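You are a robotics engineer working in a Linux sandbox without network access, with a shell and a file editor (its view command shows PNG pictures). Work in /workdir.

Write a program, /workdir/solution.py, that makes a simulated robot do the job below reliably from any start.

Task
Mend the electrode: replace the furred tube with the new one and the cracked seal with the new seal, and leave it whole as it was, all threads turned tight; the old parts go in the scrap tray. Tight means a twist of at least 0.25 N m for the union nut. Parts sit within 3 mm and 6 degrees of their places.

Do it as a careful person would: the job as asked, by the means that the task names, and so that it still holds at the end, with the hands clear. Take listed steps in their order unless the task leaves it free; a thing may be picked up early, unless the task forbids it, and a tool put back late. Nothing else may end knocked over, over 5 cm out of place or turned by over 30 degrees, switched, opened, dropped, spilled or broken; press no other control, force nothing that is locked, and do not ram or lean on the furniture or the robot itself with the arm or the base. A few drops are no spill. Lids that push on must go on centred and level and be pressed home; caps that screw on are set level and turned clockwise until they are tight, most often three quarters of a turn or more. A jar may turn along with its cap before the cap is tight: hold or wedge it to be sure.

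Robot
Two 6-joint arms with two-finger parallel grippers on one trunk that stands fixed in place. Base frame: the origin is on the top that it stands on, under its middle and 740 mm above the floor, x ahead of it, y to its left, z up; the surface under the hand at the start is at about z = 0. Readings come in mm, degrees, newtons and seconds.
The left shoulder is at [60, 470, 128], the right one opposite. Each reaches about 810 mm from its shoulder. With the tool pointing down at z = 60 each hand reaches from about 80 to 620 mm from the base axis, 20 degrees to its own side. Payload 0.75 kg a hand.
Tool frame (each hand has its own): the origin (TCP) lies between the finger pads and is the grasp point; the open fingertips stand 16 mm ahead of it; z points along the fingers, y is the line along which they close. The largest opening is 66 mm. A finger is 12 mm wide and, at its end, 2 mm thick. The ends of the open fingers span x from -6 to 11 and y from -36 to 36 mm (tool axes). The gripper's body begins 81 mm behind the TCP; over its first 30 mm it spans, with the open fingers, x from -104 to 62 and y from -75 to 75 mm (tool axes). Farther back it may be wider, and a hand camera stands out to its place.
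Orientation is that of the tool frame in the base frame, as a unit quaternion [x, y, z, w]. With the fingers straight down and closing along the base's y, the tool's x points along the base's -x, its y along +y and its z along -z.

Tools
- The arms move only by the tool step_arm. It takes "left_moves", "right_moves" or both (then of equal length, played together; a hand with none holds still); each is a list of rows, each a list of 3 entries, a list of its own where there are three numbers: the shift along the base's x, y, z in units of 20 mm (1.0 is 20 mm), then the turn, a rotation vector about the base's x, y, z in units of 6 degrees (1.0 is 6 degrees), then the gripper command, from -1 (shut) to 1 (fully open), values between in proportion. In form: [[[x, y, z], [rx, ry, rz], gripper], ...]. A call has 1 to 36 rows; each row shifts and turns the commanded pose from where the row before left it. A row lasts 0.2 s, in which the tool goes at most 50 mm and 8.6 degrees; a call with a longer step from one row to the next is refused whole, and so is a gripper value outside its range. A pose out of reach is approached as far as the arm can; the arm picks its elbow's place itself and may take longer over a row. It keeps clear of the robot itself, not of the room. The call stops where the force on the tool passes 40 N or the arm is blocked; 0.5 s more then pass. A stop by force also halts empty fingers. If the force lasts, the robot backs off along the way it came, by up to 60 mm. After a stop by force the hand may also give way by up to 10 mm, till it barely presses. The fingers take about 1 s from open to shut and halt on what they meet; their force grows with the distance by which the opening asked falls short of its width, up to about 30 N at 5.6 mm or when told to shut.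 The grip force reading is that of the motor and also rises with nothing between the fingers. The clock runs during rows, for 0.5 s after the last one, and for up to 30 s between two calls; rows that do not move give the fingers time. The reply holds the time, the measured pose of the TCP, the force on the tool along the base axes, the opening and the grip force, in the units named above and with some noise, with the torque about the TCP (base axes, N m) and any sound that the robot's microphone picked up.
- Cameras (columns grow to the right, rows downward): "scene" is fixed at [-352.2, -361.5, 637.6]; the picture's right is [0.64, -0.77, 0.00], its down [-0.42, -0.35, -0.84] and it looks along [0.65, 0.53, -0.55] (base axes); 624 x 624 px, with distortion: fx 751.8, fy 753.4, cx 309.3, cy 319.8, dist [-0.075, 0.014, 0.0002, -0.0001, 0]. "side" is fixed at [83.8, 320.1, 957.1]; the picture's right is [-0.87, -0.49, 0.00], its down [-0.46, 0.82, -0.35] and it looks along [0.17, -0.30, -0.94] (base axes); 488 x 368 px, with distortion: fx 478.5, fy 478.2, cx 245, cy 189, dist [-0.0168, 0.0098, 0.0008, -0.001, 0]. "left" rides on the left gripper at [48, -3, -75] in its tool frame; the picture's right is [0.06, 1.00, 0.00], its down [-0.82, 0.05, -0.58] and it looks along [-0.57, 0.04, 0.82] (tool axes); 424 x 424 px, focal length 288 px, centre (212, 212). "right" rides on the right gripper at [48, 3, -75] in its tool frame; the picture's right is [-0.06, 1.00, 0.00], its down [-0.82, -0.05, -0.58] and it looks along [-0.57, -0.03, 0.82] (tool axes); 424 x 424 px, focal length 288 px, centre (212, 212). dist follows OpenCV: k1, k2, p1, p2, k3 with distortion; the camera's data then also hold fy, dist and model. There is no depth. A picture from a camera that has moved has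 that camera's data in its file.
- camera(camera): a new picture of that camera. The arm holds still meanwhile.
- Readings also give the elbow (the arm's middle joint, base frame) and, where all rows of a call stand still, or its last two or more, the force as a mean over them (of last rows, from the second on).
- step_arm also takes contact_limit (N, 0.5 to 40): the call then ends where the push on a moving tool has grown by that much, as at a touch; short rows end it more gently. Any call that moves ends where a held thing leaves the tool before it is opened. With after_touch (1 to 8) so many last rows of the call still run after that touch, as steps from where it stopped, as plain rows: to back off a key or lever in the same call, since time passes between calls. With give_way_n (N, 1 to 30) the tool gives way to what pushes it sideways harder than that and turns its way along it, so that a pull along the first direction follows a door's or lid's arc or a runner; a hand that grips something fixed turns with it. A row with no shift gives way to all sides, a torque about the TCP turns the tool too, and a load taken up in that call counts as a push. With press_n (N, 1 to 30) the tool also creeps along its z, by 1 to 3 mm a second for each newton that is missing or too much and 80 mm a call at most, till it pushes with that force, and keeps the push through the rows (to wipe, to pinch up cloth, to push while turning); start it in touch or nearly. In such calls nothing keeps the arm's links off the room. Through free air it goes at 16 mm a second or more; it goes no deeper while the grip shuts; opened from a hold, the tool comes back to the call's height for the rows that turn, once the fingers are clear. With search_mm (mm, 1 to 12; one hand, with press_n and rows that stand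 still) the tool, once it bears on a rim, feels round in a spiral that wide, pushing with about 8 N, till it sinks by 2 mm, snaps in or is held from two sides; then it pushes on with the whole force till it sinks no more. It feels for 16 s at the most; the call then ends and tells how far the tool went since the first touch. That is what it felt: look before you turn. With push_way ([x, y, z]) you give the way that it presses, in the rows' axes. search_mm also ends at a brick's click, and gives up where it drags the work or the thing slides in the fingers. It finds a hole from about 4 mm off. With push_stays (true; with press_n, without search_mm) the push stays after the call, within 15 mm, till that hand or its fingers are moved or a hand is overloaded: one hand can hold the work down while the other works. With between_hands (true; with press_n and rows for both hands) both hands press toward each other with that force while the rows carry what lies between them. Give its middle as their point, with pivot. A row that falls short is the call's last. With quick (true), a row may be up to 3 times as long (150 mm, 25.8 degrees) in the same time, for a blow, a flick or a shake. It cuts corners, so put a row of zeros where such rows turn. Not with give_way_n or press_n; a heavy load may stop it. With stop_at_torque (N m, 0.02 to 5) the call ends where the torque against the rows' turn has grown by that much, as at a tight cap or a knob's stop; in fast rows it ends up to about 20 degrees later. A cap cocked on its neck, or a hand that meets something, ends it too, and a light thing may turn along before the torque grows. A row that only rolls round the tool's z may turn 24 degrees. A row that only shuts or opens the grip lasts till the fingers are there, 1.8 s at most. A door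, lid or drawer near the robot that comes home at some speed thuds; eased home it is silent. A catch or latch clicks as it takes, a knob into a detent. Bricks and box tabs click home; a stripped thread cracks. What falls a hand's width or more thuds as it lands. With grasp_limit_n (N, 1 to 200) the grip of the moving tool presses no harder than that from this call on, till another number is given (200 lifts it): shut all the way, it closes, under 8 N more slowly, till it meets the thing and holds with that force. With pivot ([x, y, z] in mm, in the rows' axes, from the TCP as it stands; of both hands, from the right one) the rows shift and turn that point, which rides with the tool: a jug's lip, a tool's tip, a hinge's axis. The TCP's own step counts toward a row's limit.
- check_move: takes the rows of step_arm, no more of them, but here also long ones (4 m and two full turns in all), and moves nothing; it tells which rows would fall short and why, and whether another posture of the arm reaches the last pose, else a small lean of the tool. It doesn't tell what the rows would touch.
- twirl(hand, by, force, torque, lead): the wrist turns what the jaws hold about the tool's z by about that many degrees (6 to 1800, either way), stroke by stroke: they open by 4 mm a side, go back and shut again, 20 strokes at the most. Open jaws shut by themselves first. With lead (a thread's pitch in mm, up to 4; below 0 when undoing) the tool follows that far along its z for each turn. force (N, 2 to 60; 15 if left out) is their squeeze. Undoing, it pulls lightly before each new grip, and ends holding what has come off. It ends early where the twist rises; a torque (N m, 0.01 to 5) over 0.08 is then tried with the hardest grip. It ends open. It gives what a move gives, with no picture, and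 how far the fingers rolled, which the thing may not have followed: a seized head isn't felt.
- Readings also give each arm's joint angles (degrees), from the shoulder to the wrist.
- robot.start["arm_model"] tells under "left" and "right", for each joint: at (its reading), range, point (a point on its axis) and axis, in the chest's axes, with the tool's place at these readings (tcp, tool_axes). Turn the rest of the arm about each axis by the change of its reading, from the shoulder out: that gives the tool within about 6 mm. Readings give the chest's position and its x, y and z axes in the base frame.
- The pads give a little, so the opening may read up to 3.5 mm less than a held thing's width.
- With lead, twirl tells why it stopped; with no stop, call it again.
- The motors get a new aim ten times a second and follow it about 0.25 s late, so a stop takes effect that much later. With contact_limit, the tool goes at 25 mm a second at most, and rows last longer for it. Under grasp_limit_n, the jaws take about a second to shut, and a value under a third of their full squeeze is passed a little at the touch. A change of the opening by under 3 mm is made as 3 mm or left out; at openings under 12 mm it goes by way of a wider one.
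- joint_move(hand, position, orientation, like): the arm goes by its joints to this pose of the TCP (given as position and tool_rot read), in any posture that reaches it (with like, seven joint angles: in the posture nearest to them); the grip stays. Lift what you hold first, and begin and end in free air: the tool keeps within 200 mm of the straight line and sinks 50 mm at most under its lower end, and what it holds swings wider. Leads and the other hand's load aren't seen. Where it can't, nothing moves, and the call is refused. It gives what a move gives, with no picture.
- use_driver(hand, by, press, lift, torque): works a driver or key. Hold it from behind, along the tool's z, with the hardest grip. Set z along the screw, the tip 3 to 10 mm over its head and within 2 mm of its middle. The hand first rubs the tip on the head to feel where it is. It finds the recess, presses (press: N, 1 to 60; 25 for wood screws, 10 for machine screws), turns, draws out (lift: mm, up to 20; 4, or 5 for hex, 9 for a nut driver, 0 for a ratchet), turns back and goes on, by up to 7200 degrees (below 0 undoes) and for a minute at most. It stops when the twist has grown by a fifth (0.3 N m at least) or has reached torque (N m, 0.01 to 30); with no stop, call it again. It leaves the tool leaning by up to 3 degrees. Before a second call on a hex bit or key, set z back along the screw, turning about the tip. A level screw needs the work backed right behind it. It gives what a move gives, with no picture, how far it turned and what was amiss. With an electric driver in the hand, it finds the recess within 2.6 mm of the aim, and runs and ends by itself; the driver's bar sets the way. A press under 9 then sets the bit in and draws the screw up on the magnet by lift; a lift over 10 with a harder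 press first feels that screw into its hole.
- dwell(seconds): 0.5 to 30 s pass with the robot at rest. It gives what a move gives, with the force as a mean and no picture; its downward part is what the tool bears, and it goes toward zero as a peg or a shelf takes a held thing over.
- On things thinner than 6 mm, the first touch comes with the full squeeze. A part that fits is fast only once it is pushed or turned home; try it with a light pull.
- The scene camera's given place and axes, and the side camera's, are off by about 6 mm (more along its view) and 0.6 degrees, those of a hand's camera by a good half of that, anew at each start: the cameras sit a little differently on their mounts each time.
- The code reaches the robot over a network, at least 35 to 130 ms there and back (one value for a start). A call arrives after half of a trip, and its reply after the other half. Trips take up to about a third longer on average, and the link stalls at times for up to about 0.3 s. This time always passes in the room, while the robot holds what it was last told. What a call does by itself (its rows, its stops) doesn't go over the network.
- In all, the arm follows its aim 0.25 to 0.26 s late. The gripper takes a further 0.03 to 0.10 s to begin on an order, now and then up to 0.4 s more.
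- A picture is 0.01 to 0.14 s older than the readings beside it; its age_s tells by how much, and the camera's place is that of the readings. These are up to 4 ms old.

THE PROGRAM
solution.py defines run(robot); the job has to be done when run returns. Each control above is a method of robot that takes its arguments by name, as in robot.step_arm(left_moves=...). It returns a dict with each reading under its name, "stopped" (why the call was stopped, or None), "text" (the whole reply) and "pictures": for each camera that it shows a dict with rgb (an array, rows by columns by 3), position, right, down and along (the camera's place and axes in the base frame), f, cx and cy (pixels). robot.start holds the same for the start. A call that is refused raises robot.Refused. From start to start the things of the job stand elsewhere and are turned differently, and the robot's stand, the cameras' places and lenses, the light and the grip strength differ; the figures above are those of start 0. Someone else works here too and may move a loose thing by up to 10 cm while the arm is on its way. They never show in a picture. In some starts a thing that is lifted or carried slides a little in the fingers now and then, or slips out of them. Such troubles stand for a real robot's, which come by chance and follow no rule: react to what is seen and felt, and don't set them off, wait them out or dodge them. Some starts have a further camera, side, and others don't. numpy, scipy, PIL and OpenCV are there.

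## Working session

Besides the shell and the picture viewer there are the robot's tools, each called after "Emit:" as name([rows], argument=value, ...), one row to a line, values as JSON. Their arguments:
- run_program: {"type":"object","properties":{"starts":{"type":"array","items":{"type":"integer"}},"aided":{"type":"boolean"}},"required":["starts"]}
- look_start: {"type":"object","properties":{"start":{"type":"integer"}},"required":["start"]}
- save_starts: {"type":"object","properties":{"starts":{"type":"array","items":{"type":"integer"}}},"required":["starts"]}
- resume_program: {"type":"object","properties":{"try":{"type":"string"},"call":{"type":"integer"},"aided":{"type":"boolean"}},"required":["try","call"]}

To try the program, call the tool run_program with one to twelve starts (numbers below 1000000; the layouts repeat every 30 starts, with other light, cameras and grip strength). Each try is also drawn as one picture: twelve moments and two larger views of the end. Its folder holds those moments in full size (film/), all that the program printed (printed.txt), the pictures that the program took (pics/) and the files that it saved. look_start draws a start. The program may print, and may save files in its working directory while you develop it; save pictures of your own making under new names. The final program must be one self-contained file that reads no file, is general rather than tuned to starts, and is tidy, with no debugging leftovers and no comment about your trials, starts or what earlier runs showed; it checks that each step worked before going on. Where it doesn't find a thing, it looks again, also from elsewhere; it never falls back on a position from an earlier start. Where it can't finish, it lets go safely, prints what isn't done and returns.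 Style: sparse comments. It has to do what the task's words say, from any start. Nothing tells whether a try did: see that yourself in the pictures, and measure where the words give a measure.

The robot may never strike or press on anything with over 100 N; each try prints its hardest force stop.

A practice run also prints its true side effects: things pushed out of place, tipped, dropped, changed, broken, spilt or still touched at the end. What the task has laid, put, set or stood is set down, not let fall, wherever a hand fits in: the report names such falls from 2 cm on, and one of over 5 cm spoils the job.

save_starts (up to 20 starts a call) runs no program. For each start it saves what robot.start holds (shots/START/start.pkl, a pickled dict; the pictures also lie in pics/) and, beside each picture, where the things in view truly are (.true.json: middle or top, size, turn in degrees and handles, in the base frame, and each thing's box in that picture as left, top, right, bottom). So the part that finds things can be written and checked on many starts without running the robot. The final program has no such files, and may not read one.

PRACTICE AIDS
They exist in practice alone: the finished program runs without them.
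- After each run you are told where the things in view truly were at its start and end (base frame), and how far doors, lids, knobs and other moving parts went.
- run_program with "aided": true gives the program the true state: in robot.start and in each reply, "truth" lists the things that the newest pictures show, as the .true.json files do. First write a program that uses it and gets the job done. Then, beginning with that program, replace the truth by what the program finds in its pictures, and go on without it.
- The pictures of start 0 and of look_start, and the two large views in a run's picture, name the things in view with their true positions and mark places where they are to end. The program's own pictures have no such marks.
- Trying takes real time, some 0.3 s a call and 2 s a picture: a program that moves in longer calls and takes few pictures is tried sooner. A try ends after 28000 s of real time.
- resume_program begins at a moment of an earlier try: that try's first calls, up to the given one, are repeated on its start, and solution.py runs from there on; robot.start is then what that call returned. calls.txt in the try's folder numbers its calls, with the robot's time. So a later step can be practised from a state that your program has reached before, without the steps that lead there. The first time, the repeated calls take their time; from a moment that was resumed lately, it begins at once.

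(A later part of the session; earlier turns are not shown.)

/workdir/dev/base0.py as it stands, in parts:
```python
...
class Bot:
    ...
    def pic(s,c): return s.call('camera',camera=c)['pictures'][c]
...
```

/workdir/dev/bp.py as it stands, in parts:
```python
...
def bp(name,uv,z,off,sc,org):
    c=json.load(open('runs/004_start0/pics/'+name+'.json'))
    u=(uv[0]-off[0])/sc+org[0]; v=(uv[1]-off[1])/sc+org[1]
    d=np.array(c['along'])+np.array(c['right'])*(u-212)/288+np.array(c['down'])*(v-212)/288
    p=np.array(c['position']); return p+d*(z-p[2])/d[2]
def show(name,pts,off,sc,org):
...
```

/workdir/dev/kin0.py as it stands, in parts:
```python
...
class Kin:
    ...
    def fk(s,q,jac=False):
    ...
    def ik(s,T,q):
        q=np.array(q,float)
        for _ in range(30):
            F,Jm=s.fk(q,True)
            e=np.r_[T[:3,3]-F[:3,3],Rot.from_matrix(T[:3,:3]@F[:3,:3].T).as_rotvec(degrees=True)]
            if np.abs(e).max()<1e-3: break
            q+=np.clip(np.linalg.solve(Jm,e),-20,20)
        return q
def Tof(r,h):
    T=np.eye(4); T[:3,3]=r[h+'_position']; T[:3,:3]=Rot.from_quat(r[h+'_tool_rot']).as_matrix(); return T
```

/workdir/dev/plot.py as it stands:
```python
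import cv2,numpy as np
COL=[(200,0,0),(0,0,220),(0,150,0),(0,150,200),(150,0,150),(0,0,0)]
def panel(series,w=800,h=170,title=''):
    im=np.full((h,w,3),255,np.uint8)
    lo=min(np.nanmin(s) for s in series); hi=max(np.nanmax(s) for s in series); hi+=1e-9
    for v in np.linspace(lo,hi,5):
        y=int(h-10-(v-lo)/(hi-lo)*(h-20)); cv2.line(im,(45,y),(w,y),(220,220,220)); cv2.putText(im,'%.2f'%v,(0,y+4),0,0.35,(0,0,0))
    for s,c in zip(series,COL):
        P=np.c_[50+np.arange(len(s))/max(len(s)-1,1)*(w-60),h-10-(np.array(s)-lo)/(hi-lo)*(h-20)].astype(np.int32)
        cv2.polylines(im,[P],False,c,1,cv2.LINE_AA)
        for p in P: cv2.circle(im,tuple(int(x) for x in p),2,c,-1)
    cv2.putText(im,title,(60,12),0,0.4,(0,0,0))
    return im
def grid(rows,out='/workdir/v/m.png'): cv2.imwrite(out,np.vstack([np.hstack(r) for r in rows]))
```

```bash
cd /workdir; cat > dev/vis0.py <<'E'
import cv2
import numpy as np
from scipy.spatial.transform import Rotation as Rot

TABLE, BLUE, BLACK, SCREW = (68, 108, 115), (47, 70, 98), (48, 52, 57), (22, 22, 26)
COPPER, BRASS, IVORY, WHITE = (115, 70, 48), (88, 82, 32), (165, 162, 140), (190, 192, 188)
GREEN, RED, AZURE, GOLD = (45, 150, 72), (170, 48, 40), (45, 85, 160), (150, 125, 50)

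def pose(p=(0, 0, 0), rv=(0, 0, 0)):
    T = np.eye(4)
    T[:3, :3] = Rot.from_rotvec(np.asarray(rv, float), degrees=True).as_matrix()
    T[:3, 3] = p
    return T
def inv(T):
    M = np.eye(4); M[:3, :3] = T[:3, :3].T; M[:3, 3] = -T[:3, :3].T @ T[:3, 3]
    return M
def apply(T, P): return np.asarray(P, float) @ T[:3, :3].T + T[:3, 3]
def rotvec(R): return Rot.from_matrix(R[:3, :3]).as_rotvec(degrees=True)
def unit(v): return v / (np.linalg.norm(v, axis=-1, keepdims=True) + 1e-12)

class Solid:
    def __init__(self, kind, T, a, b, h, colour, edges=True):
        self.kind, self.T, self.a, self.b, self.h, self.colour, self.edges = kind, T, a, b, h, colour, edges
    def at(self, T, edges=True):
        return Solid(self.kind, T @ self.T, self.a, self.b, self.h, self.colour, self.edges and edges)
    def hit(self, eye, rays):
        """Distance along each ray to the solid, and the shade of the face met."""
        o, d = (eye - self.T[:3, 3]) @ self.T[:3, :3], rays @ self.T[:3, :3]
        d = np.where(np.abs(d) < 1e-9, 1e-9, d)
        if self.kind == 'ball':
            m = -d @ o; q = m * m - o @ o + self.a ** 2
            return np.where((q > 0) & (m > 0), m - np.sqrt(np.abs(q)), np.inf), np.ones(len(d))
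        za, zb = -o[2] / d[:, 2], (self.h - o[2]) / d[:, 2]
        z0, z1 = np.minimum(za, zb), np.maximum(za, zb)
        if self.kind == 'box':
            half = np.array([self.a, self.b])
            a, b = (-half - o[:2]) / d[:, :2], (half - o[:2]) / d[:, :2]
            s0, s1 = np.minimum(a, b).max(1), np.maximum(a, b).min(1)
        else:
            def span(r):
                A = (d[:, :2] ** 2).sum(1); m = -(d[:, :2] @ o[:2]) / A
                q = m * m - (o[:2] @ o[:2] - r * r) / A
                w = np.where(q > 0, np.sqrt(np.abs(q)), -1e6)
                return m - w, m + w
            s0, s1 = span(self.a)
        t, end = np.maximum(z0, s0), np.minimum(z1, s1)
        shade = np.where(z0 > s0, 1.0, 0.68)
        if self.kind == 'cyl' and self.b:
            i0, i1 = span(self.b)
            hole = (t > i0) & (t < i1)
            t, shade = np.where(hole, i1, t), np.where(hole, 0.4, shade)
        return np.where((t < end) & (t > 0), t, np.inf), shade
    def outline(self, eye, step):
        o = (eye - self.T[:3, 3]) @ self.T[:3, :3]
        P, D = [], []
        def line(p, q):
            p, q = np.array(p, float), np.array(q, float)
            n = max(int(round(np.linalg.norm(q - p), 1) / step), 1)
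            P.append(p + np.outer((np.arange(n) + 0.5) / n, q - p)); D.append(np.tile(unit(q - p), (n, 1)))
        def circle(c, r, u=np.array([1., 0, 0]), v=np.array([0, 1., 0])):
            n = max(int(2 * np.pi * round(r, 1) / step), 10)
            a = np.arange(n)[:, None] * 2 * np.pi / n
            P.append(c + r * (np.cos(a) * u + np.sin(a) * v)); D.append(np.cos(a) * v - np.sin(a) * u)
        a, b, h = self.a, self.b, self.h
        if self.kind == 'box':
            C = [(a, b), (-a, b), (-a, -b), (a, -b)]
            for p, q in zip(C, C[1:] + C[:1]):
                line((*p, 0), (*q, 0)); line((*p, h), (*q, h)); line((*p, 0), (*p, h))
        elif self.kind == 'ball':
            k = a * a / (o @ o); u = unit(np.cross(o, [0.1, 0.9, 0.3]))
            circle(o * k, a * np.sqrt(1 - k), u, np.cross(unit(o), u))
        else:
            for r in (a, b) if b else (a,):
                for z in (0, h): circle(np.array([0, 0, z]), r)
            far = np.hypot(o[0], o[1])
            if far > a:
                for s in (1, -1):
                    w = np.arctan2(o[1], o[0]) + s * np.arccos(a / far)
                    line((a * np.cos(w), a * np.sin(w), 0), (a * np.cos(w), a * np.sin(w), h))
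        return apply(self.T, np.vstack(P)), np.vstack(D) @ self.T[:3, :3].T

def box(x, y, sx, sy, z0, z1, colour, edges=True): return Solid('box', pose((x, y, z0)), sx / 2, sy / 2, z1 - z0, colour, edges)
def cyl(x, y, d, z0, z1, colour, bore=0, edges=True): return Solid('cyl', pose((x, y, z0)), d / 2, bore / 2, z1 - z0, colour, edges)

def cast(solids, eye, rays):
    depth = np.full(len(rays), np.inf); colour = np.tile(np.array(TABLE, float), (len(rays), 1)); which = np.full(len(rays), -1)
    for i, s in enumerate(solids):
        t, shade = s.hit(eye, rays)
        near = t < depth
        depth[near], which[near], colour[near] = t[near], i, np.outer(shade[near], s.colour)
    return depth, colour, which

class View:
    def __init__(self, pic):
        rgb = np.ascontiguousarray(pic['rgb'])
        self.K = np.array([[pic['f'], 0, pic['cx'] - 0.5], [0, pic.get('fy', pic['f']), pic['cy'] - 0.5], [0, 0, 1]])
        if 'dist' in pic: rgb = cv2.undistort(rgb, self.K, np.array(pic['dist'], float))
        self.rgb = rgb
        self.img = cv2.GaussianBlur(rgb.astype(np.float32), (0, 0), 0.6)
        self.T = np.eye(4)
        self.T[:3, :3] = Rot.from_matrix(np.array([pic['right'], pic['down'], pic['along']]).T).as_matrix()
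        self.T[:3, 3] = pic['position']
        self.blind = np.zeros(rgb.shape[:2], bool)
    def pixels(self, P):
        q = P @ self.K.T
        return q[..., :2] / np.maximum(q[..., 2:], 1e-3)
    def rays(self, uv):
        return unit(np.c_[uv, np.ones(len(uv))] @ np.linalg.inv(self.K).T)
    def sample(self, uv):
        uv = uv.astype(np.float32)
        return cv2.remap(self.img, uv[..., 0], uv[..., 1], cv2.INTER_LINEAR, borderMode=cv2.BORDER_REPLICATE)
    def edges(self, solids, step=2.5, index=False):
        """Visible edge points of solids given in the camera's frame, with image normals and expected contrast."""
        eye = np.zeros(3)
        parts = [s.outline(eye, step) for s in solids if s.edges]
        P, D = np.vstack([p for p, _ in parts]), np.vstack([d for _, d in parts])
        uv = self.pixels(P)
        h, w = self.blind.shape
        keep = np.flatnonzero((P[:, 2] > 10) & (uv > 3).all(1) & (uv < [w - 4, h - 4]).all(1))
        keep = keep[~self.blind[uv[keep, 1].astype(int), uv[keep, 0].astype(int)]]
        P, uv = P[keep], uv[keep]
        n = unit(self.pixels(P + 0.1 * D[keep]) - uv)[:, ::-1] * [1, -1]
        depth, colour, which = cast(solids, eye, self.rays(np.vstack([uv + k * n for k in (-1.6, -0.3, 0.3, 1.6)])))
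        depth, tone, which = depth.reshape(4, -1), np.log(colour.reshape(4, -1, 3) + 15), which.reshape(4, -1)
        far = np.linalg.norm(P, axis=1)
        change = tone[2] - tone[1]
        unknown = np.array([not s.edges for s in solids] + [False])[which].any(0)
        ok = (np.abs(depth[1:3] - far).min(0) < 3.5) & (depth[1:3].min(0) > far - 5) & (np.linalg.norm(change, axis=1) > 0.15) & ~unknown
        ok &= np.linalg.norm(tone[3] - tone[0] - change, axis=1) < 0.75 * np.linalg.norm(change, axis=1)
        out = P[ok], uv[ok], n[ok], unit(change[ok])
        return out + (keep[ok],) if index else out
    def response(self, uv, n, change, reach):
        s = np.arange(-reach - 1, reach + 1.01, 0.5)
        prof = self.sample(uv[:, None] + s[None, :, None] * n[:, None])
        level = cv2.blur(prof, (9, 1)) + 15
        grad = (prof[:, 4:] - prof[:, :-4]) / level[:, 2:-2]
        along = np.einsum('nsc,nc->ns', grad, change)
        return s[2:-2], along * np.clip(along / (np.linalg.norm(grad, axis=2) + 1e-6), 0, 1), np.einsum('nsc,nc->ns', prof[:, 3:-1] - prof[:, 1:-3], change)
    def match(self, uv, n, change, reach):
        s, resp, slope = self.response(uv, n, change, reach)
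        peak = np.zeros_like(resp)
        top = (slope[:, 1:-1] >= slope[:, :-2]) & (slope[:, 1:-1] > slope[:, 2:])
        peak[:, 1:-1] = np.where(top, np.tanh(resp[:, 1:-1] / 0.35), 0) * np.exp(-0.5 * (s[1:-1] / reach) ** 2)
        k = np.clip(peak.argmax(1), 1, len(s) - 2); i = np.arange(len(k))
        a, b, c = slope[i, k - 1], slope[i, k], slope[i, k + 1]
        shift = s[k] + 0.25 * np.clip((c - a) / np.maximum(2 * b - a - c, 1e-6), -1, 1)
        return shift, np.where(peak[i, k] > 0.1, np.clip(resp[i, k] / 0.25, 0, 1), 0)

def slide(view, uv, n, change, reach):
    """Best plain shift and turn of the outline in the picture."""
    s, resp, _ = view.response(uv, n, change, int(reach * 1.5) + 10)
    resp = cv2.dilate(np.tanh(np.maximum(resp, 0) / 0.3), np.ones((1, 5)))
    resp -= cv2.blur(resp, (31, 1))
    g = np.arange(-reach, reach + 1, 2.0)
    shifts = np.stack(np.meshgrid(g, g), -1).reshape(-1, 2)
    score = resp[np.arange(len(uv)), np.clip(np.rint((shifts @ n.T - s[0]) * 2).astype(int), 0, len(s) - 1)].mean(1)
    return shifts[score.argmax()], score.max()

def align(view, T, solids, others=(), sigma=(8, 8, 8, 4, 4, 4), reach=30, step=2.5):
    """Pose of the solids in the camera's frame that fits the picture, from the guess T."""
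    T0 = T
    def seen(T, step): return view.edges([s.at(T) for s in solids] + list(others), step)
    for r in ([reach, reach // 2] if reach > 8 else []):
        P, uv, n, change = seen(T, 2 * step)
        if len(P) < 10: return T0, 0, 0
        shift, _ = slide(view, uv, n, change, r)
        a, b = view.rays(uv.mean(0) + np.array([[0, 0], shift]))
        T = pose(rv=np.degrees(np.cross(a, b))) @ T
    for r in (7, 5, 4, 3, 2.5, 2):
        P, uv, n, change = seen(T, step)
        if len(P) < 10: return T0, 0, 0
        shift, w = view.match(uv, n, change, r)
        goal, local = uv + shift[:, None] * n, apply(inv(T), P)
        for _ in range(3):
            P = apply(T, local); uv = view.pixels(P)
            err = ((goal - uv) * n).sum(1)
            g = np.c_[n * view.K[0, 0], -((uv - view.K[:2, 2]) * n).sum(1)] / P[:, 2:]
            J = np.c_[g, np.radians(np.cross(P, g))]
            W = w / (1 + (err / (0.2 * r)) ** 2) / 1.0
            D = T @ inv(T0); off = np.r_[D[:3, 3], rotvec(D)]
            L = np.diag(1 / np.array(sigma, float) ** 2)
            x = np.linalg.solve(J.T @ (J * W[:, None]) + L, J.T @ (W * err) - L @ off)
            T = pose(x[:3], x[3:]) @ T
    good = (w > 0.3) & (np.abs(err) < 1)
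    return T, good.mean(), good.sum()

def draw(view, solids, scale=3, crop=None, step=2.5):
    P, uv, n, ch = view.edges(solids, step)
    im = cv2.resize((255 * (view.rgb / 255.) ** 0.75).astype(np.uint8), None, fx=scale, fy=scale, interpolation=cv2.INTER_CUBIC)
    if len(P):
        sh, w = view.match(uv, n, ch, 2)
        for p, s_, w_ in zip((uv + 0.5) * scale - 0.5, sh, w):
            cv2.circle(im, (int(p[0] * 16), int(p[1] * 16)), 16, (255, 255, 0) if w_ > 0.3 and abs(s_) < 1 else (255, 0, 255), -1, cv2.LINE_AA, 4)
    if crop: im = im[crop[1]*scale:crop[3]*scale, crop[0]*scale:crop[2]*scale]
    return im[..., ::-1]
def tile(ims, cols, out='/workdir/v/m.png'):
    h = max(i.shape[0] for i in ims); w = max(i.shape[1] for i in ims)
    cols = min(cols, len(ims))
    W = np.zeros((h * ((len(ims) + cols - 1) // cols), w * cols, 3), np.uint8)
    for k, i in enumerate(ims): W[k // cols * h:k // cols * h + i.shape[0], k % cols * w:k % cols * w + i.shape[1]] = i
    cv2.imwrite(out, W)
E
cat > dev/mod0.py <<'E'
from vis0 import *
P0=dict(bx=67,by=95,bz=22,sx=24,sy=38,sd=8.5,sh=4,fs=40,fz=25,bd=40,bdz=70,nd=47,gd=44,gz=112,gc=28,nz=46,ny0=35,ny1=41,nipd=9,
 px=51,py=113,pc=22,pz=4,psx=19.3,psy=50,psd=8,psh=3,kd=21,kz=22,kb=10,rw=5.5,rl=34,ry=8,sealb=24,
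 qx=51,qy=142,qc=-42,qsx=19.3,qsy=64.5,qry=-86,qk=-45,bgd=34,bgb=23,bgz=24,restx=80,resty=225)
def holder(p):
    S=[box(0,0,p['bx'],p['by'],0,p['bz'],BLUE),box(0,0,p['fs'],p['fs'],0,p['fz'],(170,100,65)),cyl(0,0,p['bd'],p['fz'],p['bdz'],COPPER)]
    S+=[cyl(i*p['sx'],j*p['sy'],p['sd'],p['bz'],p['bz']+p['sh'],SCREW) for i in(1,-1) for j in(1,-1)]
    for j,c in((1,AZURE),(-1,RED)):
        T=pose((0,0,p['nz']),(-90*j,0,0))
        S+=[cyl(0,0,p['nipd'],p['ny0'],p['ny1'],c).at(T),cyl(0,0,10,19,p['ny0'],GOLD,edges=False).at(T)]
    return S
def stack(p):
    return [cyl(0,0,p['nd'],74,106,BRASS),cyl(0,0,p['gd'],108,p['gz'],IVORY),cyl(0,0,p['gc'],p['gz'],136,IVORY,21),cyl(0,0,20,100,163,COPPER),Solid('ball',pose((0,0,163)),10,0,0,COPPER)]
def stand(p):
    S=[box(0,p['pc'],p['px'],p['py'],0,p['pz'],BLACK),cyl(0,50,p['kd'],p['pz'],p['kz'],BLACK,p['kb'])]
    S+=[box(0,j*p['ry'],p['rl'],p['rw'],p['pz'],14,BLACK) for j in(1,-1)]
    S+=[cyl(-j*p['psx'],p['pc']+j*p['psy'],p['psd'],p['pz'],p['pz']+p['psh'],SCREW) for j in(1,-1)]
    return S+[cyl(0,0,35,14,20,GREEN,p['sealb']),cyl(0,50,9,6,91,WHITE)]
def rest(p):
    S=[box(0,p['qc'],p['qx'],p['qy'],0,p['pz'],BLACK),cyl(0,p['qk'],p['kd'],p['pz'],p['kz'],BLACK,p['kb']),cyl(0,0,p['bgd'],p['pz'],p['bgz'],BLACK,p['bgb'])]
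    S+=[box(0,p['qry']+j*p['ry'],p['rl'],p['rw'],p['pz'],14,BLACK) for j in(1,-1)]
    S+=[cyl(-j*p['qsx'],p['qc']+j*p['qsy'],p['psd'],p['pz'],p['pz']+p['psh'],SCREW) for j in(1,-1)]
    return S
def world(p):
    return holder(p)+stack(p)+[s.at(pose((-20,-212,0))) for s in stand(p)]+[s.at(pose((p['restx'],p['resty'],0))) for s in rest(p)]
def fingermask(v):
    m=np.zeros((424,424),np.uint8)
    cv2.fillPoly(m,[np.array([(0,190),(135,140),(140,190),(65,424),(0,424)]),np.array([(424,175),(305,135),(298,195),(370,424),(424,424)])],1)
    v.blind=m>0
E
cat > dev/a2.py <<'E'
import pickle,time
from mod0 import *
L=pickle.load(open('/workdir/runs/004_start0/log.pkl','rb'))
ims=[];R=[]
for n,kw,r in L:
    if n!='camera': continue
    v=View(r['pictures'][kw['camera']]); fingermask(v)
    T0=inv(v.T)@pose((210,100,0)); t=time.time()
    T,q,k=align(v,T0,world(P0),reach=36)
    C=pose((210,100,0))@inv(T)
    print(kw['camera'],round(q,2),k,(C[:3,3]-v.T[:3,3]).round(1),rotvec(C@inv(v.T)).round(1),round(time.time()-t,2))
    ims.append(cv2.resize(draw(v,[s.at(T) for s in world(P0)],2,(0,0,424,300)),None,fx=.5,fy=.5,interpolation=cv2.INTER_AREA))
tile(ims,5)
E
cd dev; python3 a2.py
```

```text
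left 0.58 387 [-0.4 -0.8 -5.2] [-2.3  0.3 -0.5] 0.21
left 0.53 305 [-2.  -2.9 -3.7] [-1.9  0.1 -0.5] 0.17
left 0.62 284 [-2.2 -2.8 -3.7] [-1.7 -0.3 -0.7] 0.16
left 0.58 379 [-1.4 -3.2 -5.3] [-1.8 -0.2 -0.7] 0.19
left 0.73 312 [-2.2 -4.8 -1. ] [-1.5 -0.9 -0.6] 0.13
left 0.46 360 [ 9.8 -0.1 -1.3] [-2.7  3.5 -1. ] 0.17
left 0.63 339 [-3.1 -3.8 -3. ] [-1.8 -0.7 -0.7] 0.18
left 0.65 315 [-4.6 -5.  -2. ] [-1.6 -1.8 -0.7] 0.15
left 0.6 509 [-1.6 -2.7 -4.3] [-1.7 -0.8 -0.7] 0.23
left 0.41 264 [-6.1 -9.9  0.7] [-1.7  0.7 -0.8] 0.17
left 0.57 203 [-10.3 -18.2  -2. ] [ 0.3 -0.5  0. ] 0.12
left 0.57 157 [ -3.5 -20.8  -0.5] [1.4 1.7 0.7] 0.1
left 0.72 216 [-13.4  -7.2  -2.5] [-1.1 -1.2 -0.7] 0.1
left 0.33 219 [-3.6  4.8 -1.1] [-0.6 -1.6  0.5] 0.21
left 0.48 165 [-3.9 -5.4  1. ] [-1.8  1.1 -0.9] 0.11
left 0.44 250 [ -8.1 -14.5   1.2] [-0.1 -0.3 -0.4] 0.16
right 0.73 310 [ 2.9  1.9 -6. ] [-0.2 -2.  -0.9] 0.13
right 0.68 245 [-0.3 -0.1 -4.6] [ 0.1 -2.2 -0.3] 0.11
right 0.32 322 [3.1 0.  2. ] [-0.6  0.2 -0.2] 0.23
right 0.5 381 [0.7 1.  6.1] [-0.9 -0.8  0.7] 0.2
right 0.64 386 [ 0.4 12.1  2.7] [-1.5 -1.7 -1.3] 0.19
right 0.69 152 [-2.4 -3.1  4.5] [0.5 1.3 0.1] 0.1
right 0.51 264 [ 1.4 -0.   4. ] [-0.2  1.  -0. ] 0.16
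right 0.54 423 [-0.8 13.2  5.1] [-2.2 -2.2 -1.6] 0.2
```

View /workdir/v/m.png

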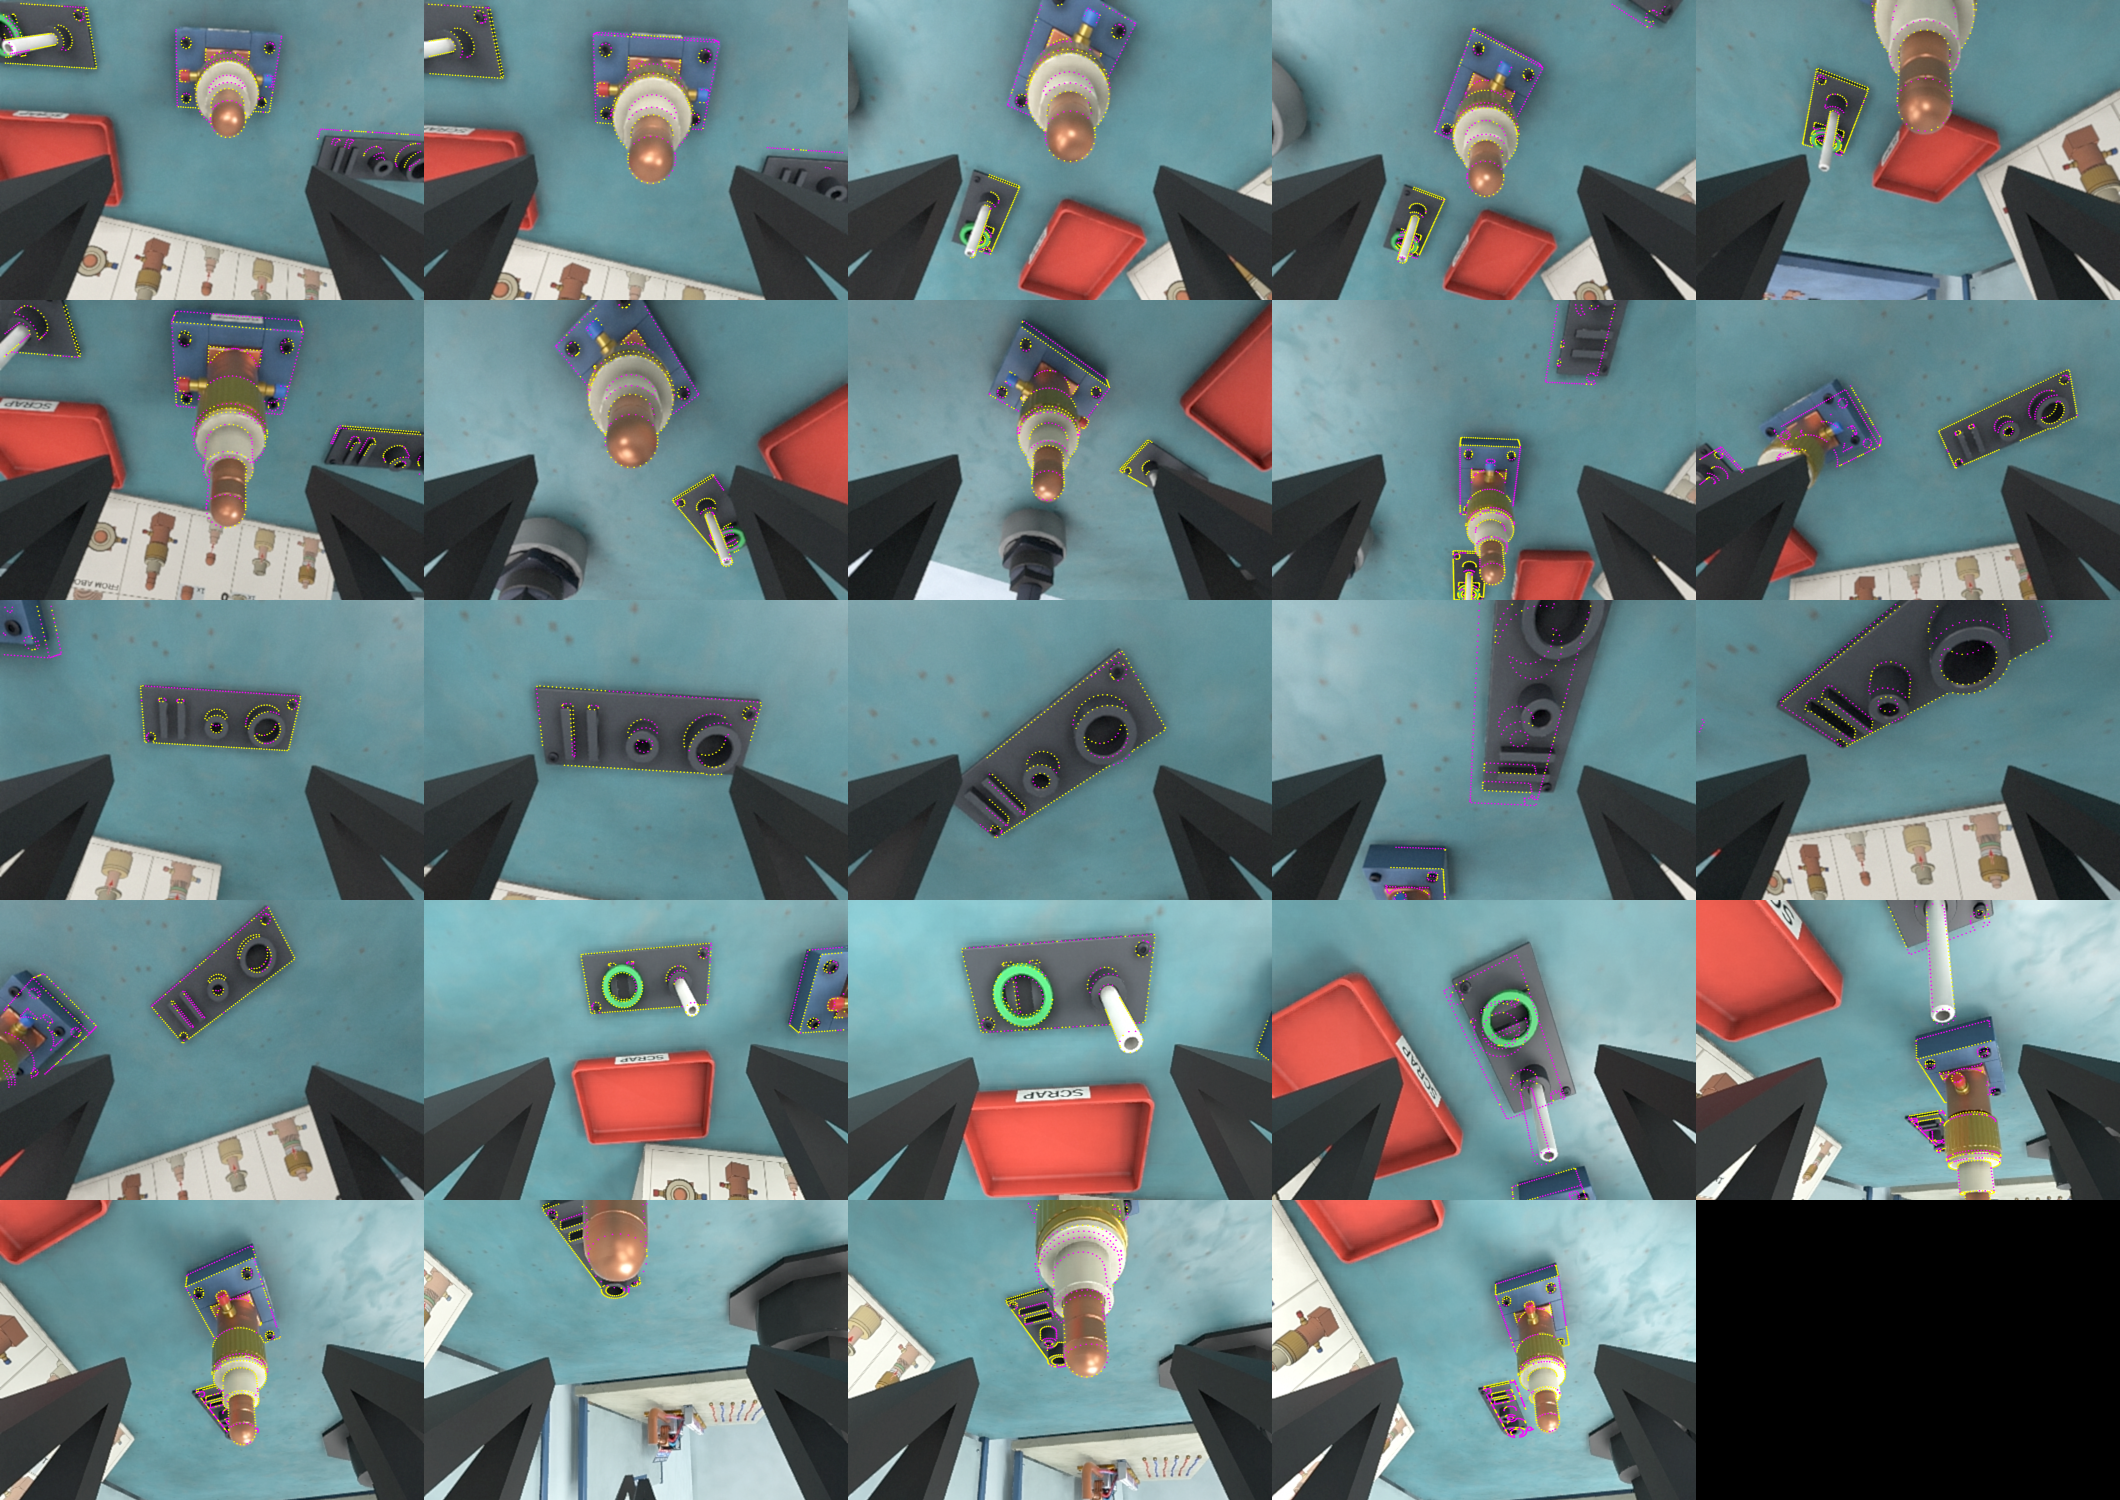

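```bash
cd /workdir/dev; cat > ba.py <<'E'
from vis0 import *
def allpts(S,T,step):
    return np.vstack([s.at(T).outline(np.zeros(3),step)[0] for s in S if s.edges])
def bundle(views,Ts,models,P,free,reaches=(5,4,3,3,2,2),step=2.5,psig=3.0):
    """views: list of View; Ts: model->camera; models: fn(p)->solids per view."""
    P=dict(P); n=len(free)
    for r in reaches:
        H=np.eye(n+6*len(views))*1e-3; H[:n,:n]=np.eye(n)/psig**2; g=np.zeros(len(H)); E=[]
        for i,(v,T,m) in enumerate(zip(views,Ts,models)):
            S=m(P); X,uv,nn,ch,idx=v.edges([s.at(T) for s in S],step,True)
            if len(X)<10: continue
            e,w=v.match(uv,nn,ch,r); W=w/(1+(e/(0.2*r))**2)
            G=np.c_[nn*v.K[0,0],-((uv-v.K[:2,2])*nn).sum(1)]/X[:,2:]
            A=allpts(S,T,step); Jp=np.zeros((len(X),n))
            for k,name in enumerate(free):
                Q=dict(P); Q[name]+=1e-5; B=allpts(m(Q),T,step)
                if B.shape==A.shape: Jp[:,k]=((B-A)[idx]*G).sum(1)/1e-5
            J=np.c_[Jp,G,np.radians(np.cross(X,G))]; ii=np.r_[np.arange(n),n+6*i+np.arange(6)]
            H[np.ix_(ii,ii)]+=J.T@(J*W[:,None]); g[ii]+=J.T@(W*e); E.append(np.abs(e[w>0.3]))
        x=np.linalg.solve(H,g)
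        for k,name in enumerate(free): P[name]+=x[k]
        Ts=[pose(x[n+6*i:n+6*i+3],x[n+6*i+3:n+6*i+6])@T for i,T in enumerate(Ts)]
    sd=np.sqrt(np.diag(np.linalg.inv(H)))[:n]*0.4
    print('median err',np.median(np.concatenate(E)).round(3),' '.join('%s=%.2f(%.2f)'%(k,P[k],s) for k,s in zip(free,sd)))
    return P,Ts
E
cat > a3.py <<'E'
import pickle,time
from mod0 import *
from ba import *
L=pickle.load(open('/workdir/runs/004_start0/log.pkl','rb'))
V=[]
for n,kw,r in L:
    if n!='camera': continue
    v=View(r['pictures'][kw['camera']]); fingermask(v); v.h=kw['camera']; V.append(v)
V=[v for i,v in enumerate(V) if i not in (21,22)]
P=dict(P0,restx=88,resty=236,bx=66,by=94)
for it in range(3):
    Ts=[]
    for v in V:
        C=pose(v.T[:3,3])@pose((0,0,-4),(-1.8,0,-.6) if v.h=='left' else (0,-2,-.6))@pose(-v.T[:3,3])@v.T
        Ts.append(align(v,inv(C)@pose((210,100,0)),world(P),reach=20)[0])
    P,Ts=bundle(V,Ts,[world]*len(V),P,list(P),(5,3,2))
for v,T in zip(V,Ts):
    C=pose((210,100,0))@inv(T)
    print(v.h,v.T[:3,3].round(),(C[:3,3]-v.T[:3,3]).round(1),rotvec(C@inv(v.T)).round(1))
pickle.dump((P,Ts),open('ba1.pkl','wb'))
tile([draw(V[i],[s.at(Ts[i]) for s in world(P)],3,(80,0,350,240)) for i in (1,5,13,11,17,19)],3)
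E
time python3 a3.py
```

```text
median err 0.301 bx=67.60(0.05) by=95.68(0.07) bz=25.31(0.05) sx=24.03(0.03) sy=38.02(0.03) sd=9.38(0.04) sh=4.53(0.10) fs=40.08(0.06) fz=26.51(0.19) bd=39.67(0.13) bdz=71.18(0.20) nd=46.78(0.06) gd=44.29(0.03) gz=111.32(0.04) gc=28.91(0.06) nz=47.79(0.13) ny0=35.00(1.20) ny1=40.63(0.08) nipd=9.18(0.11) px=51.81(0.03) py=111.82(0.06) pc=21.85(0.03) pz=5.70(0.04) psx=19.14(0.04) psy=49.13(0.05) psd=6.90(0.05) psh=3.07(0.08) kd=19.81(0.04) kz=24.99(0.06) kb=9.83(0.07) rw=5.92(0.06) rl=33.63(0.07) ry=7.93(0.02) sealb=25.08(0.06) qx=51.58(0.05) qy=139.99(0.10) qc=-42.01(0.05) qsx=19.09(0.05) qsy=63.18(0.06) qry=-84.27(0.07) qk=-44.12(0.05) bgd=31.83(0.06) bgb=21.95(0.07) bgz=25.14(0.07) restx=89.62(0.06) resty=232.52(0.11)
median err 0.259 bx=67.84(0.04) by=95.92(0.07) bz=25.47(0.04) sx=24.02(0.02) sy=38.05(0.03) sd=9.51(0.03) sh=4.67(0.06) fs=40.01(0.06) fz=28.87(0.08) bd=39.42(0.11) bdz=71.10(0.12) nd=46.58(0.06) gd=44.29(0.03) gz=111.32(0.04) gc=29.22(0.05) nz=48.28(0.11) ny0=35.11(0.85) ny1=40.52(0.07) nipd=9.57(0.10) px=51.82(0.03) py=111.70(0.06) pc=21.81(0.03) pz=5.80(0.04) psx=19.06(0.04) psy=49.07(0.05) psd=6.81(0.04) psh=3.14(0.08) kd=19.80(0.04) kz=25.21(0.05) kb=9.88(0.06) rw=6.04(0.06) rl=33.57(0.07) ry=7.96(0.02) sealb=25.17(0.06) qx=51.57(0.04) qy=139.72(0.10) qc=-42.02(0.04) qsx=19.04(0.05) qsy=62.96(0.06) qry=-84.11(0.06) qk=-44.07(0.05) bgd=31.68(0.06) bgb=21.94(0.06) bgz=25.26(0.07) restx=89.89(0.05) resty=232.23(0.10)
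median err 0.258 bx=67.88(0.04) by=95.97(0.07) bz=25.49(0.04) sx=24.03(0.02) sy=38.05(0.03) sd=9.52(0.03) sh=4.67(0.06) fs=39.98(0.06) fz=29.20(0.07) bd=39.10(0.10) bdz=71.55(1.20) nd=46.48(0.06) gd=44.31(0.03) gz=111.31(0.04) gc=29.27(0.05) nz=48.42(0.10) ny0=35.15(0.81) ny1=40.39(0.07) nipd=9.77(0.09) px=51.82(0.03) py=111.70(0.06) pc=21.80(0.03) pz=5.79(0.04) psx=19.05(0.04) psy=49.07(0.05) psd=6.80(0.04) psh=3.15(0.08) kd=19.80(0.04) kz=25.22(0.05) kb=9.90(0.06) rw=6.07(0.06) rl=33.57(0.07) ry=7.97(0.02) sealb=25.17(0.06) qx=51.59(0.04) qy=139.75(0.10) qc=-42.04(0.04) qsx=19.04(0.05) qsy=62.97(0.06) qry=-84.13(0.06) qk=-44.08(0.05) bgd=31.67(0.06) bgb=21.96(0.06) bgz=25.24(0.07) restx=89.95(0.05) resty=232.30(0.10)
left [161.  94. 331.] [-3.4 -1.3 -2.2] [-2.1 -0.4 -0.7]
left [160.  99. 279.] [-4.  -2.  -2.2] [-2.1 -0.5 -0.7]
left [191. 142. 278.] [-2.8 -2.  -3.6] [-2.  -0.5 -0.7]
left [178. 175. 305.] [-2.9 -1.9 -3.7] [-2.  -0.5 -0.7]
left [178. 170. 249.] [-2.3 -4.  -0.8] [-1.8 -0.8 -0.6]
left [ 87.  94. 257.] [-4.4 -2.2 -1.5] [-1.9  0.2 -1.4]
left [239. 137. 271.] [-2.6 -3.  -2.8] [-2.1 -0.6 -0.8]
left [312. 162. 304.] [-2.6 -3.2 -1.6] [-1.9 -1.3 -0.5]
left [195. 277. 327.] [-1.7 -1.3 -4.5] [-1.9 -0.8 -0.7]
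left [156. 251. 326.] [-3.9 -0.9 -4.3] [-1.9 -0.9 -0.7]
left [212. 288. 274.] [-2.  -1.3 -4.1] [-1.3 -1.2 -0.7]
left [230. 287. 195.] [-2.2 -1.2 -4.3] [-1.3 -1.1 -0.7]
left [242. 349. 174.] [-1.9 -0.3 -5.4] [-1.3 -1.5 -0.7]
left [266. 360. 165.] [-0.9 -1.4 -4.3] [-1.  -1.8 -0.5]
left [217. 367. 131.] [-0.4 -1.2 -2.6] [-0.7 -2.  -0.4]
left [241. 327. 315.] [-1.9 -0.5 -5.2] [-1.3 -1.4 -0.8]
right [122. -97. 293.] [-0.5  0.9 -4.8] [ 0.1 -2.7 -1.1]
right [142. -87. 202.] [-0.7  0.5 -4.7] [-0.1 -2.4 -0.4]
right [ 172. -174.  203.] [ 1.4  4.6 -3.3] [-0.4 -2.9 -0.2]
right [ 170. -153.  170.] [-0.1  5.8 -0.1] [-0.  -1.6  0.5]
right [152. -84. 274.] [-0.2  5.5 -1.4] [ 0.2 -2.3 -0.9]
right [ 190. -128.  305.] [ 0.8  5.5 -0.9] [-0.3 -2.2 -1.2]
real	1m4.409s
user	1m19.730s
sys	0m0.180s
```

View /workdir/v/m.png

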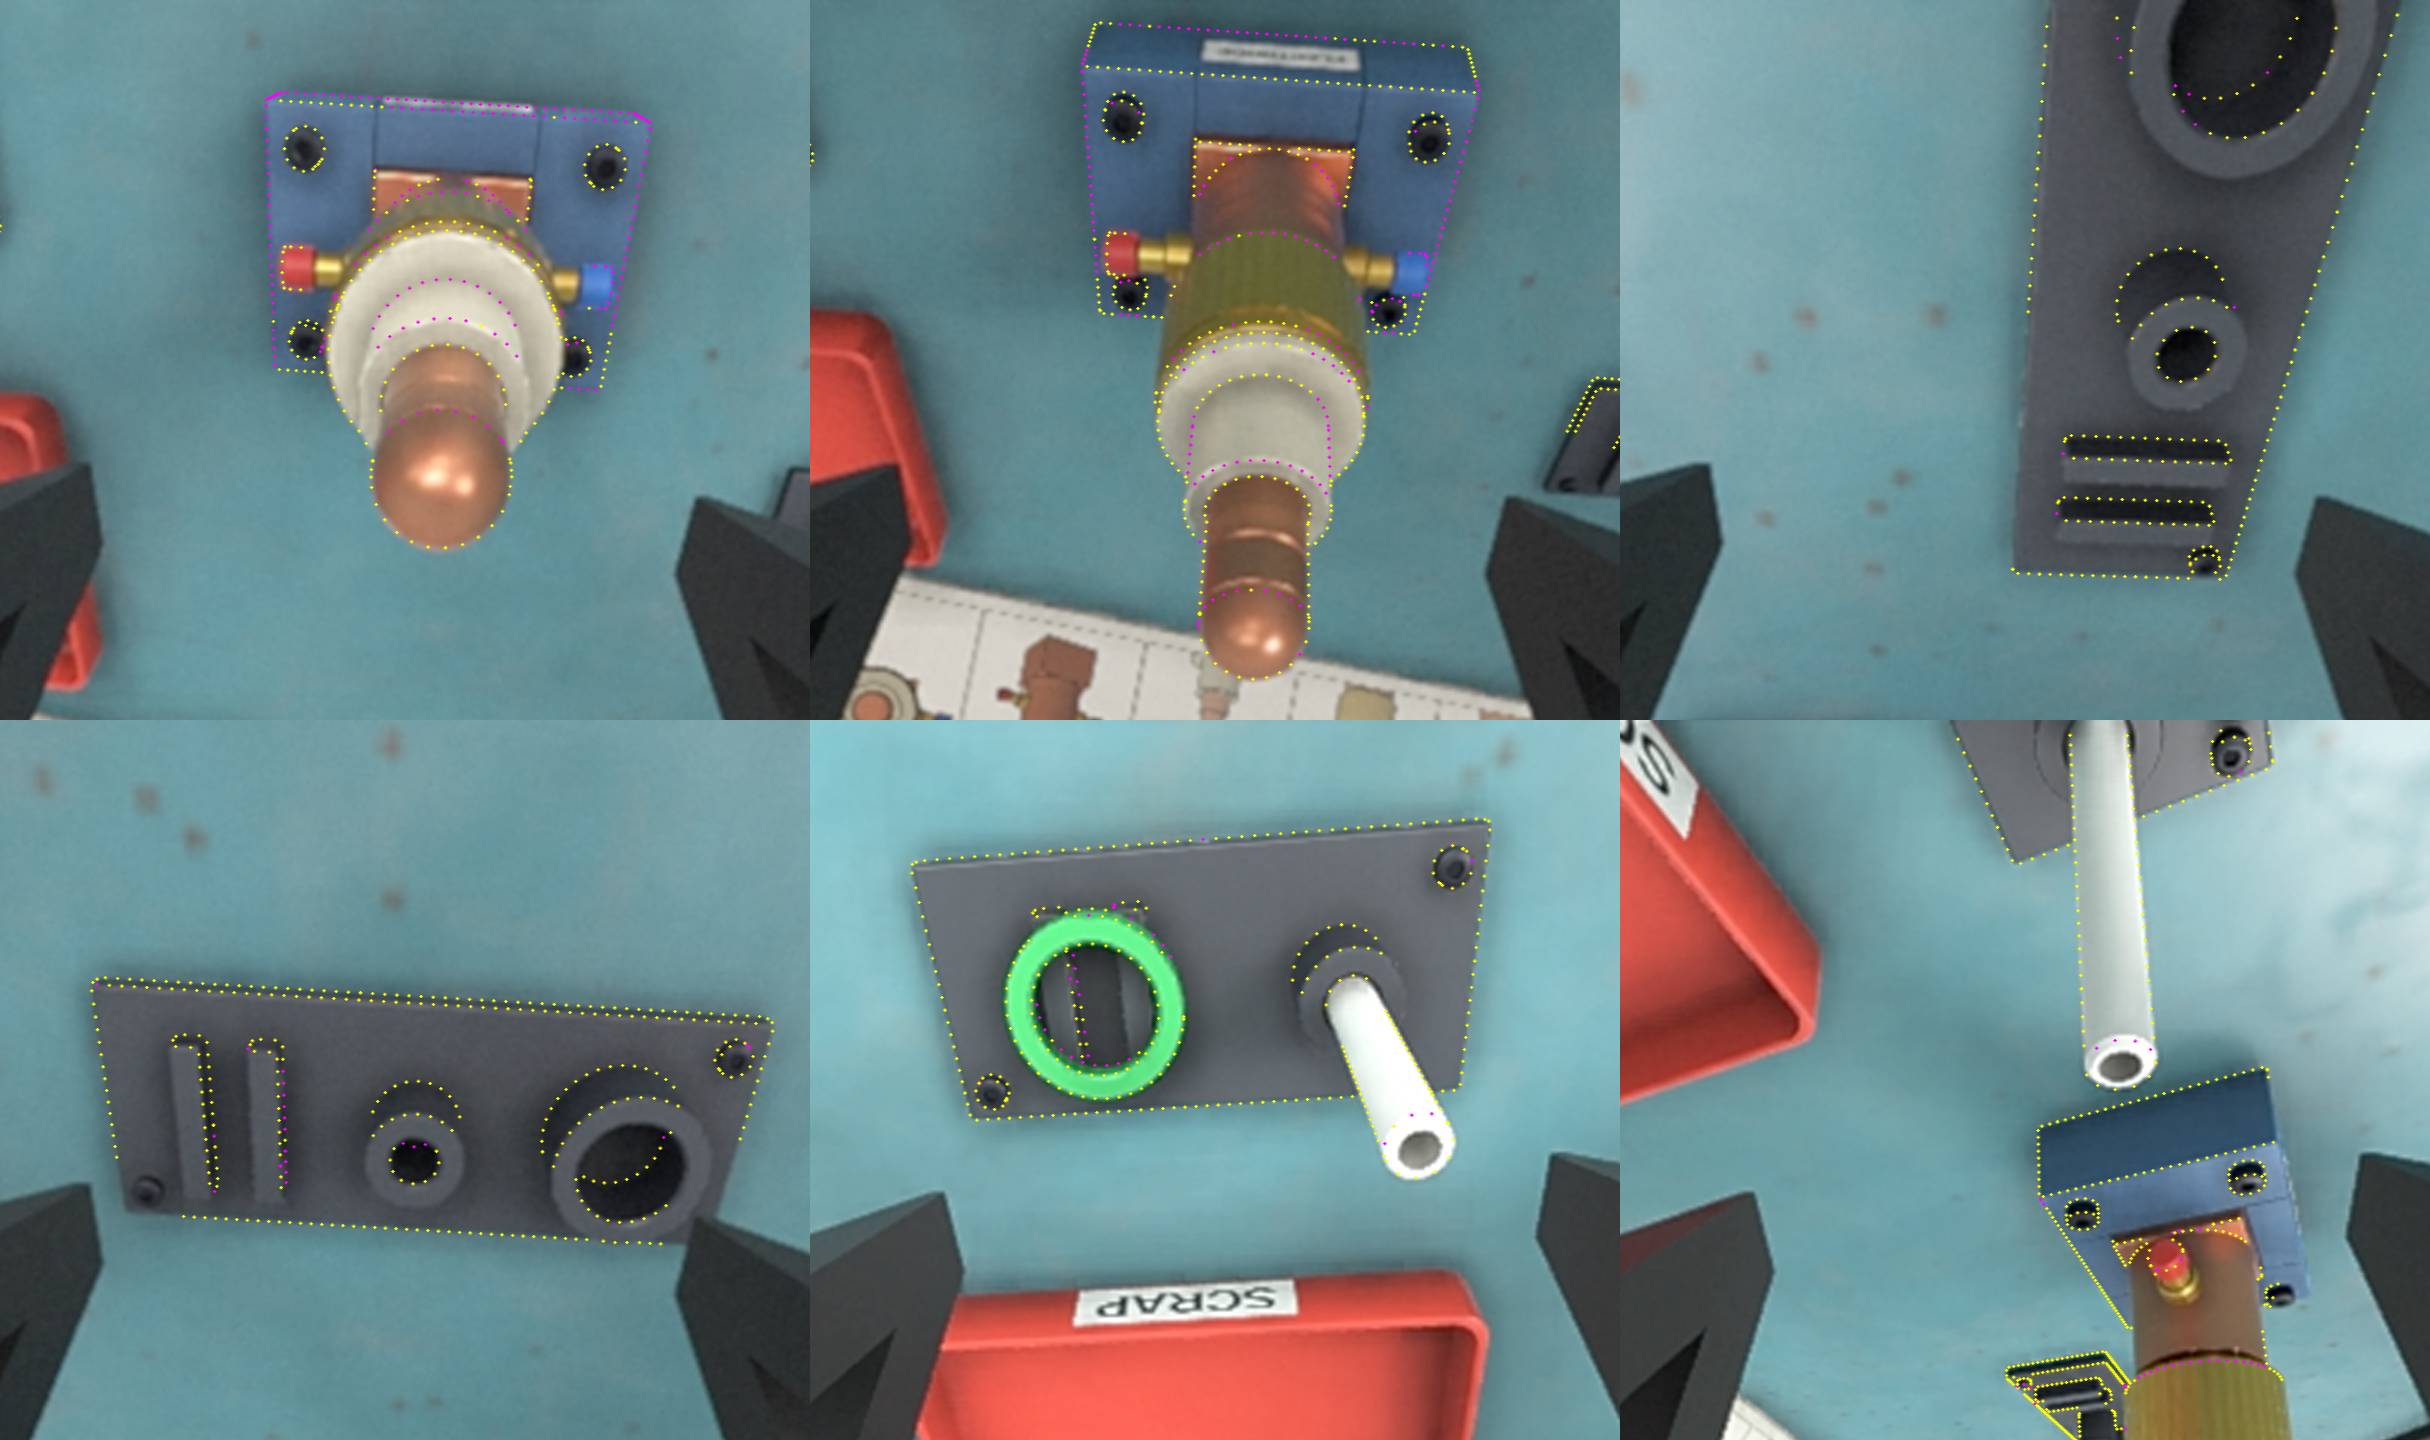

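```bash
cd /workdir; cat > dev/a1.py <<'E'
import pickle,sys
from kin0 import *
from plot import *
L=pickle.load(open(sys.argv[1],'rb')); st=L[0][2]
h='left'; K=Kin(st,h); C=Tof(st,h); out=[]; ee=[]
for n,kw,r in L[1:]:
    if n!='step_arm' or h+'_moves' not in kw: continue
    for row in kw[h+'_moves']:
        C[:3,3]+=np.array(row[0])*20; C[:3,:3]=Rot.from_rotvec(np.array(row[1])*6,degrees=True).as_matrix()@C[:3,:3]
    q=np.array(r[h+'_joint angles'])[J]; T=Tof(r,h)
    qm=K.ik(T,q); qc=K.ik(C,q); Jm=K.fk(qm,True)[1]
    tau=np.degrees(Jm[:3].T)@r[h+'_ft_force']/1000+Jm[3:].T@r[h+'_torque']
    out.append(np.r_[qm,qc,-tau])
o=np.array(out); rows=[]
for j in range(6):
    d=o[:,6+j]-o[:,j]; t=o[:,12+j]; k=np.polyfit(d[36:105],t[36:105],1); print(j,k)
    rows.append([panel([d,t/k[0] if j in(0,1,2,4) else t],1200,140)])
grid(rows)
E
python3 dev/a1.py runs/004_start0/log.pkl
```

```text
0 [ 1.36545778 -0.90379026]
1 [-0.44874906  0.01760501]
2 [6.43507781 1.69431594]
3 [0.32931443 0.26920239]
4 [-4.7161697  -1.66174196]
5 [ 0.14792833 -0.08437887]
```

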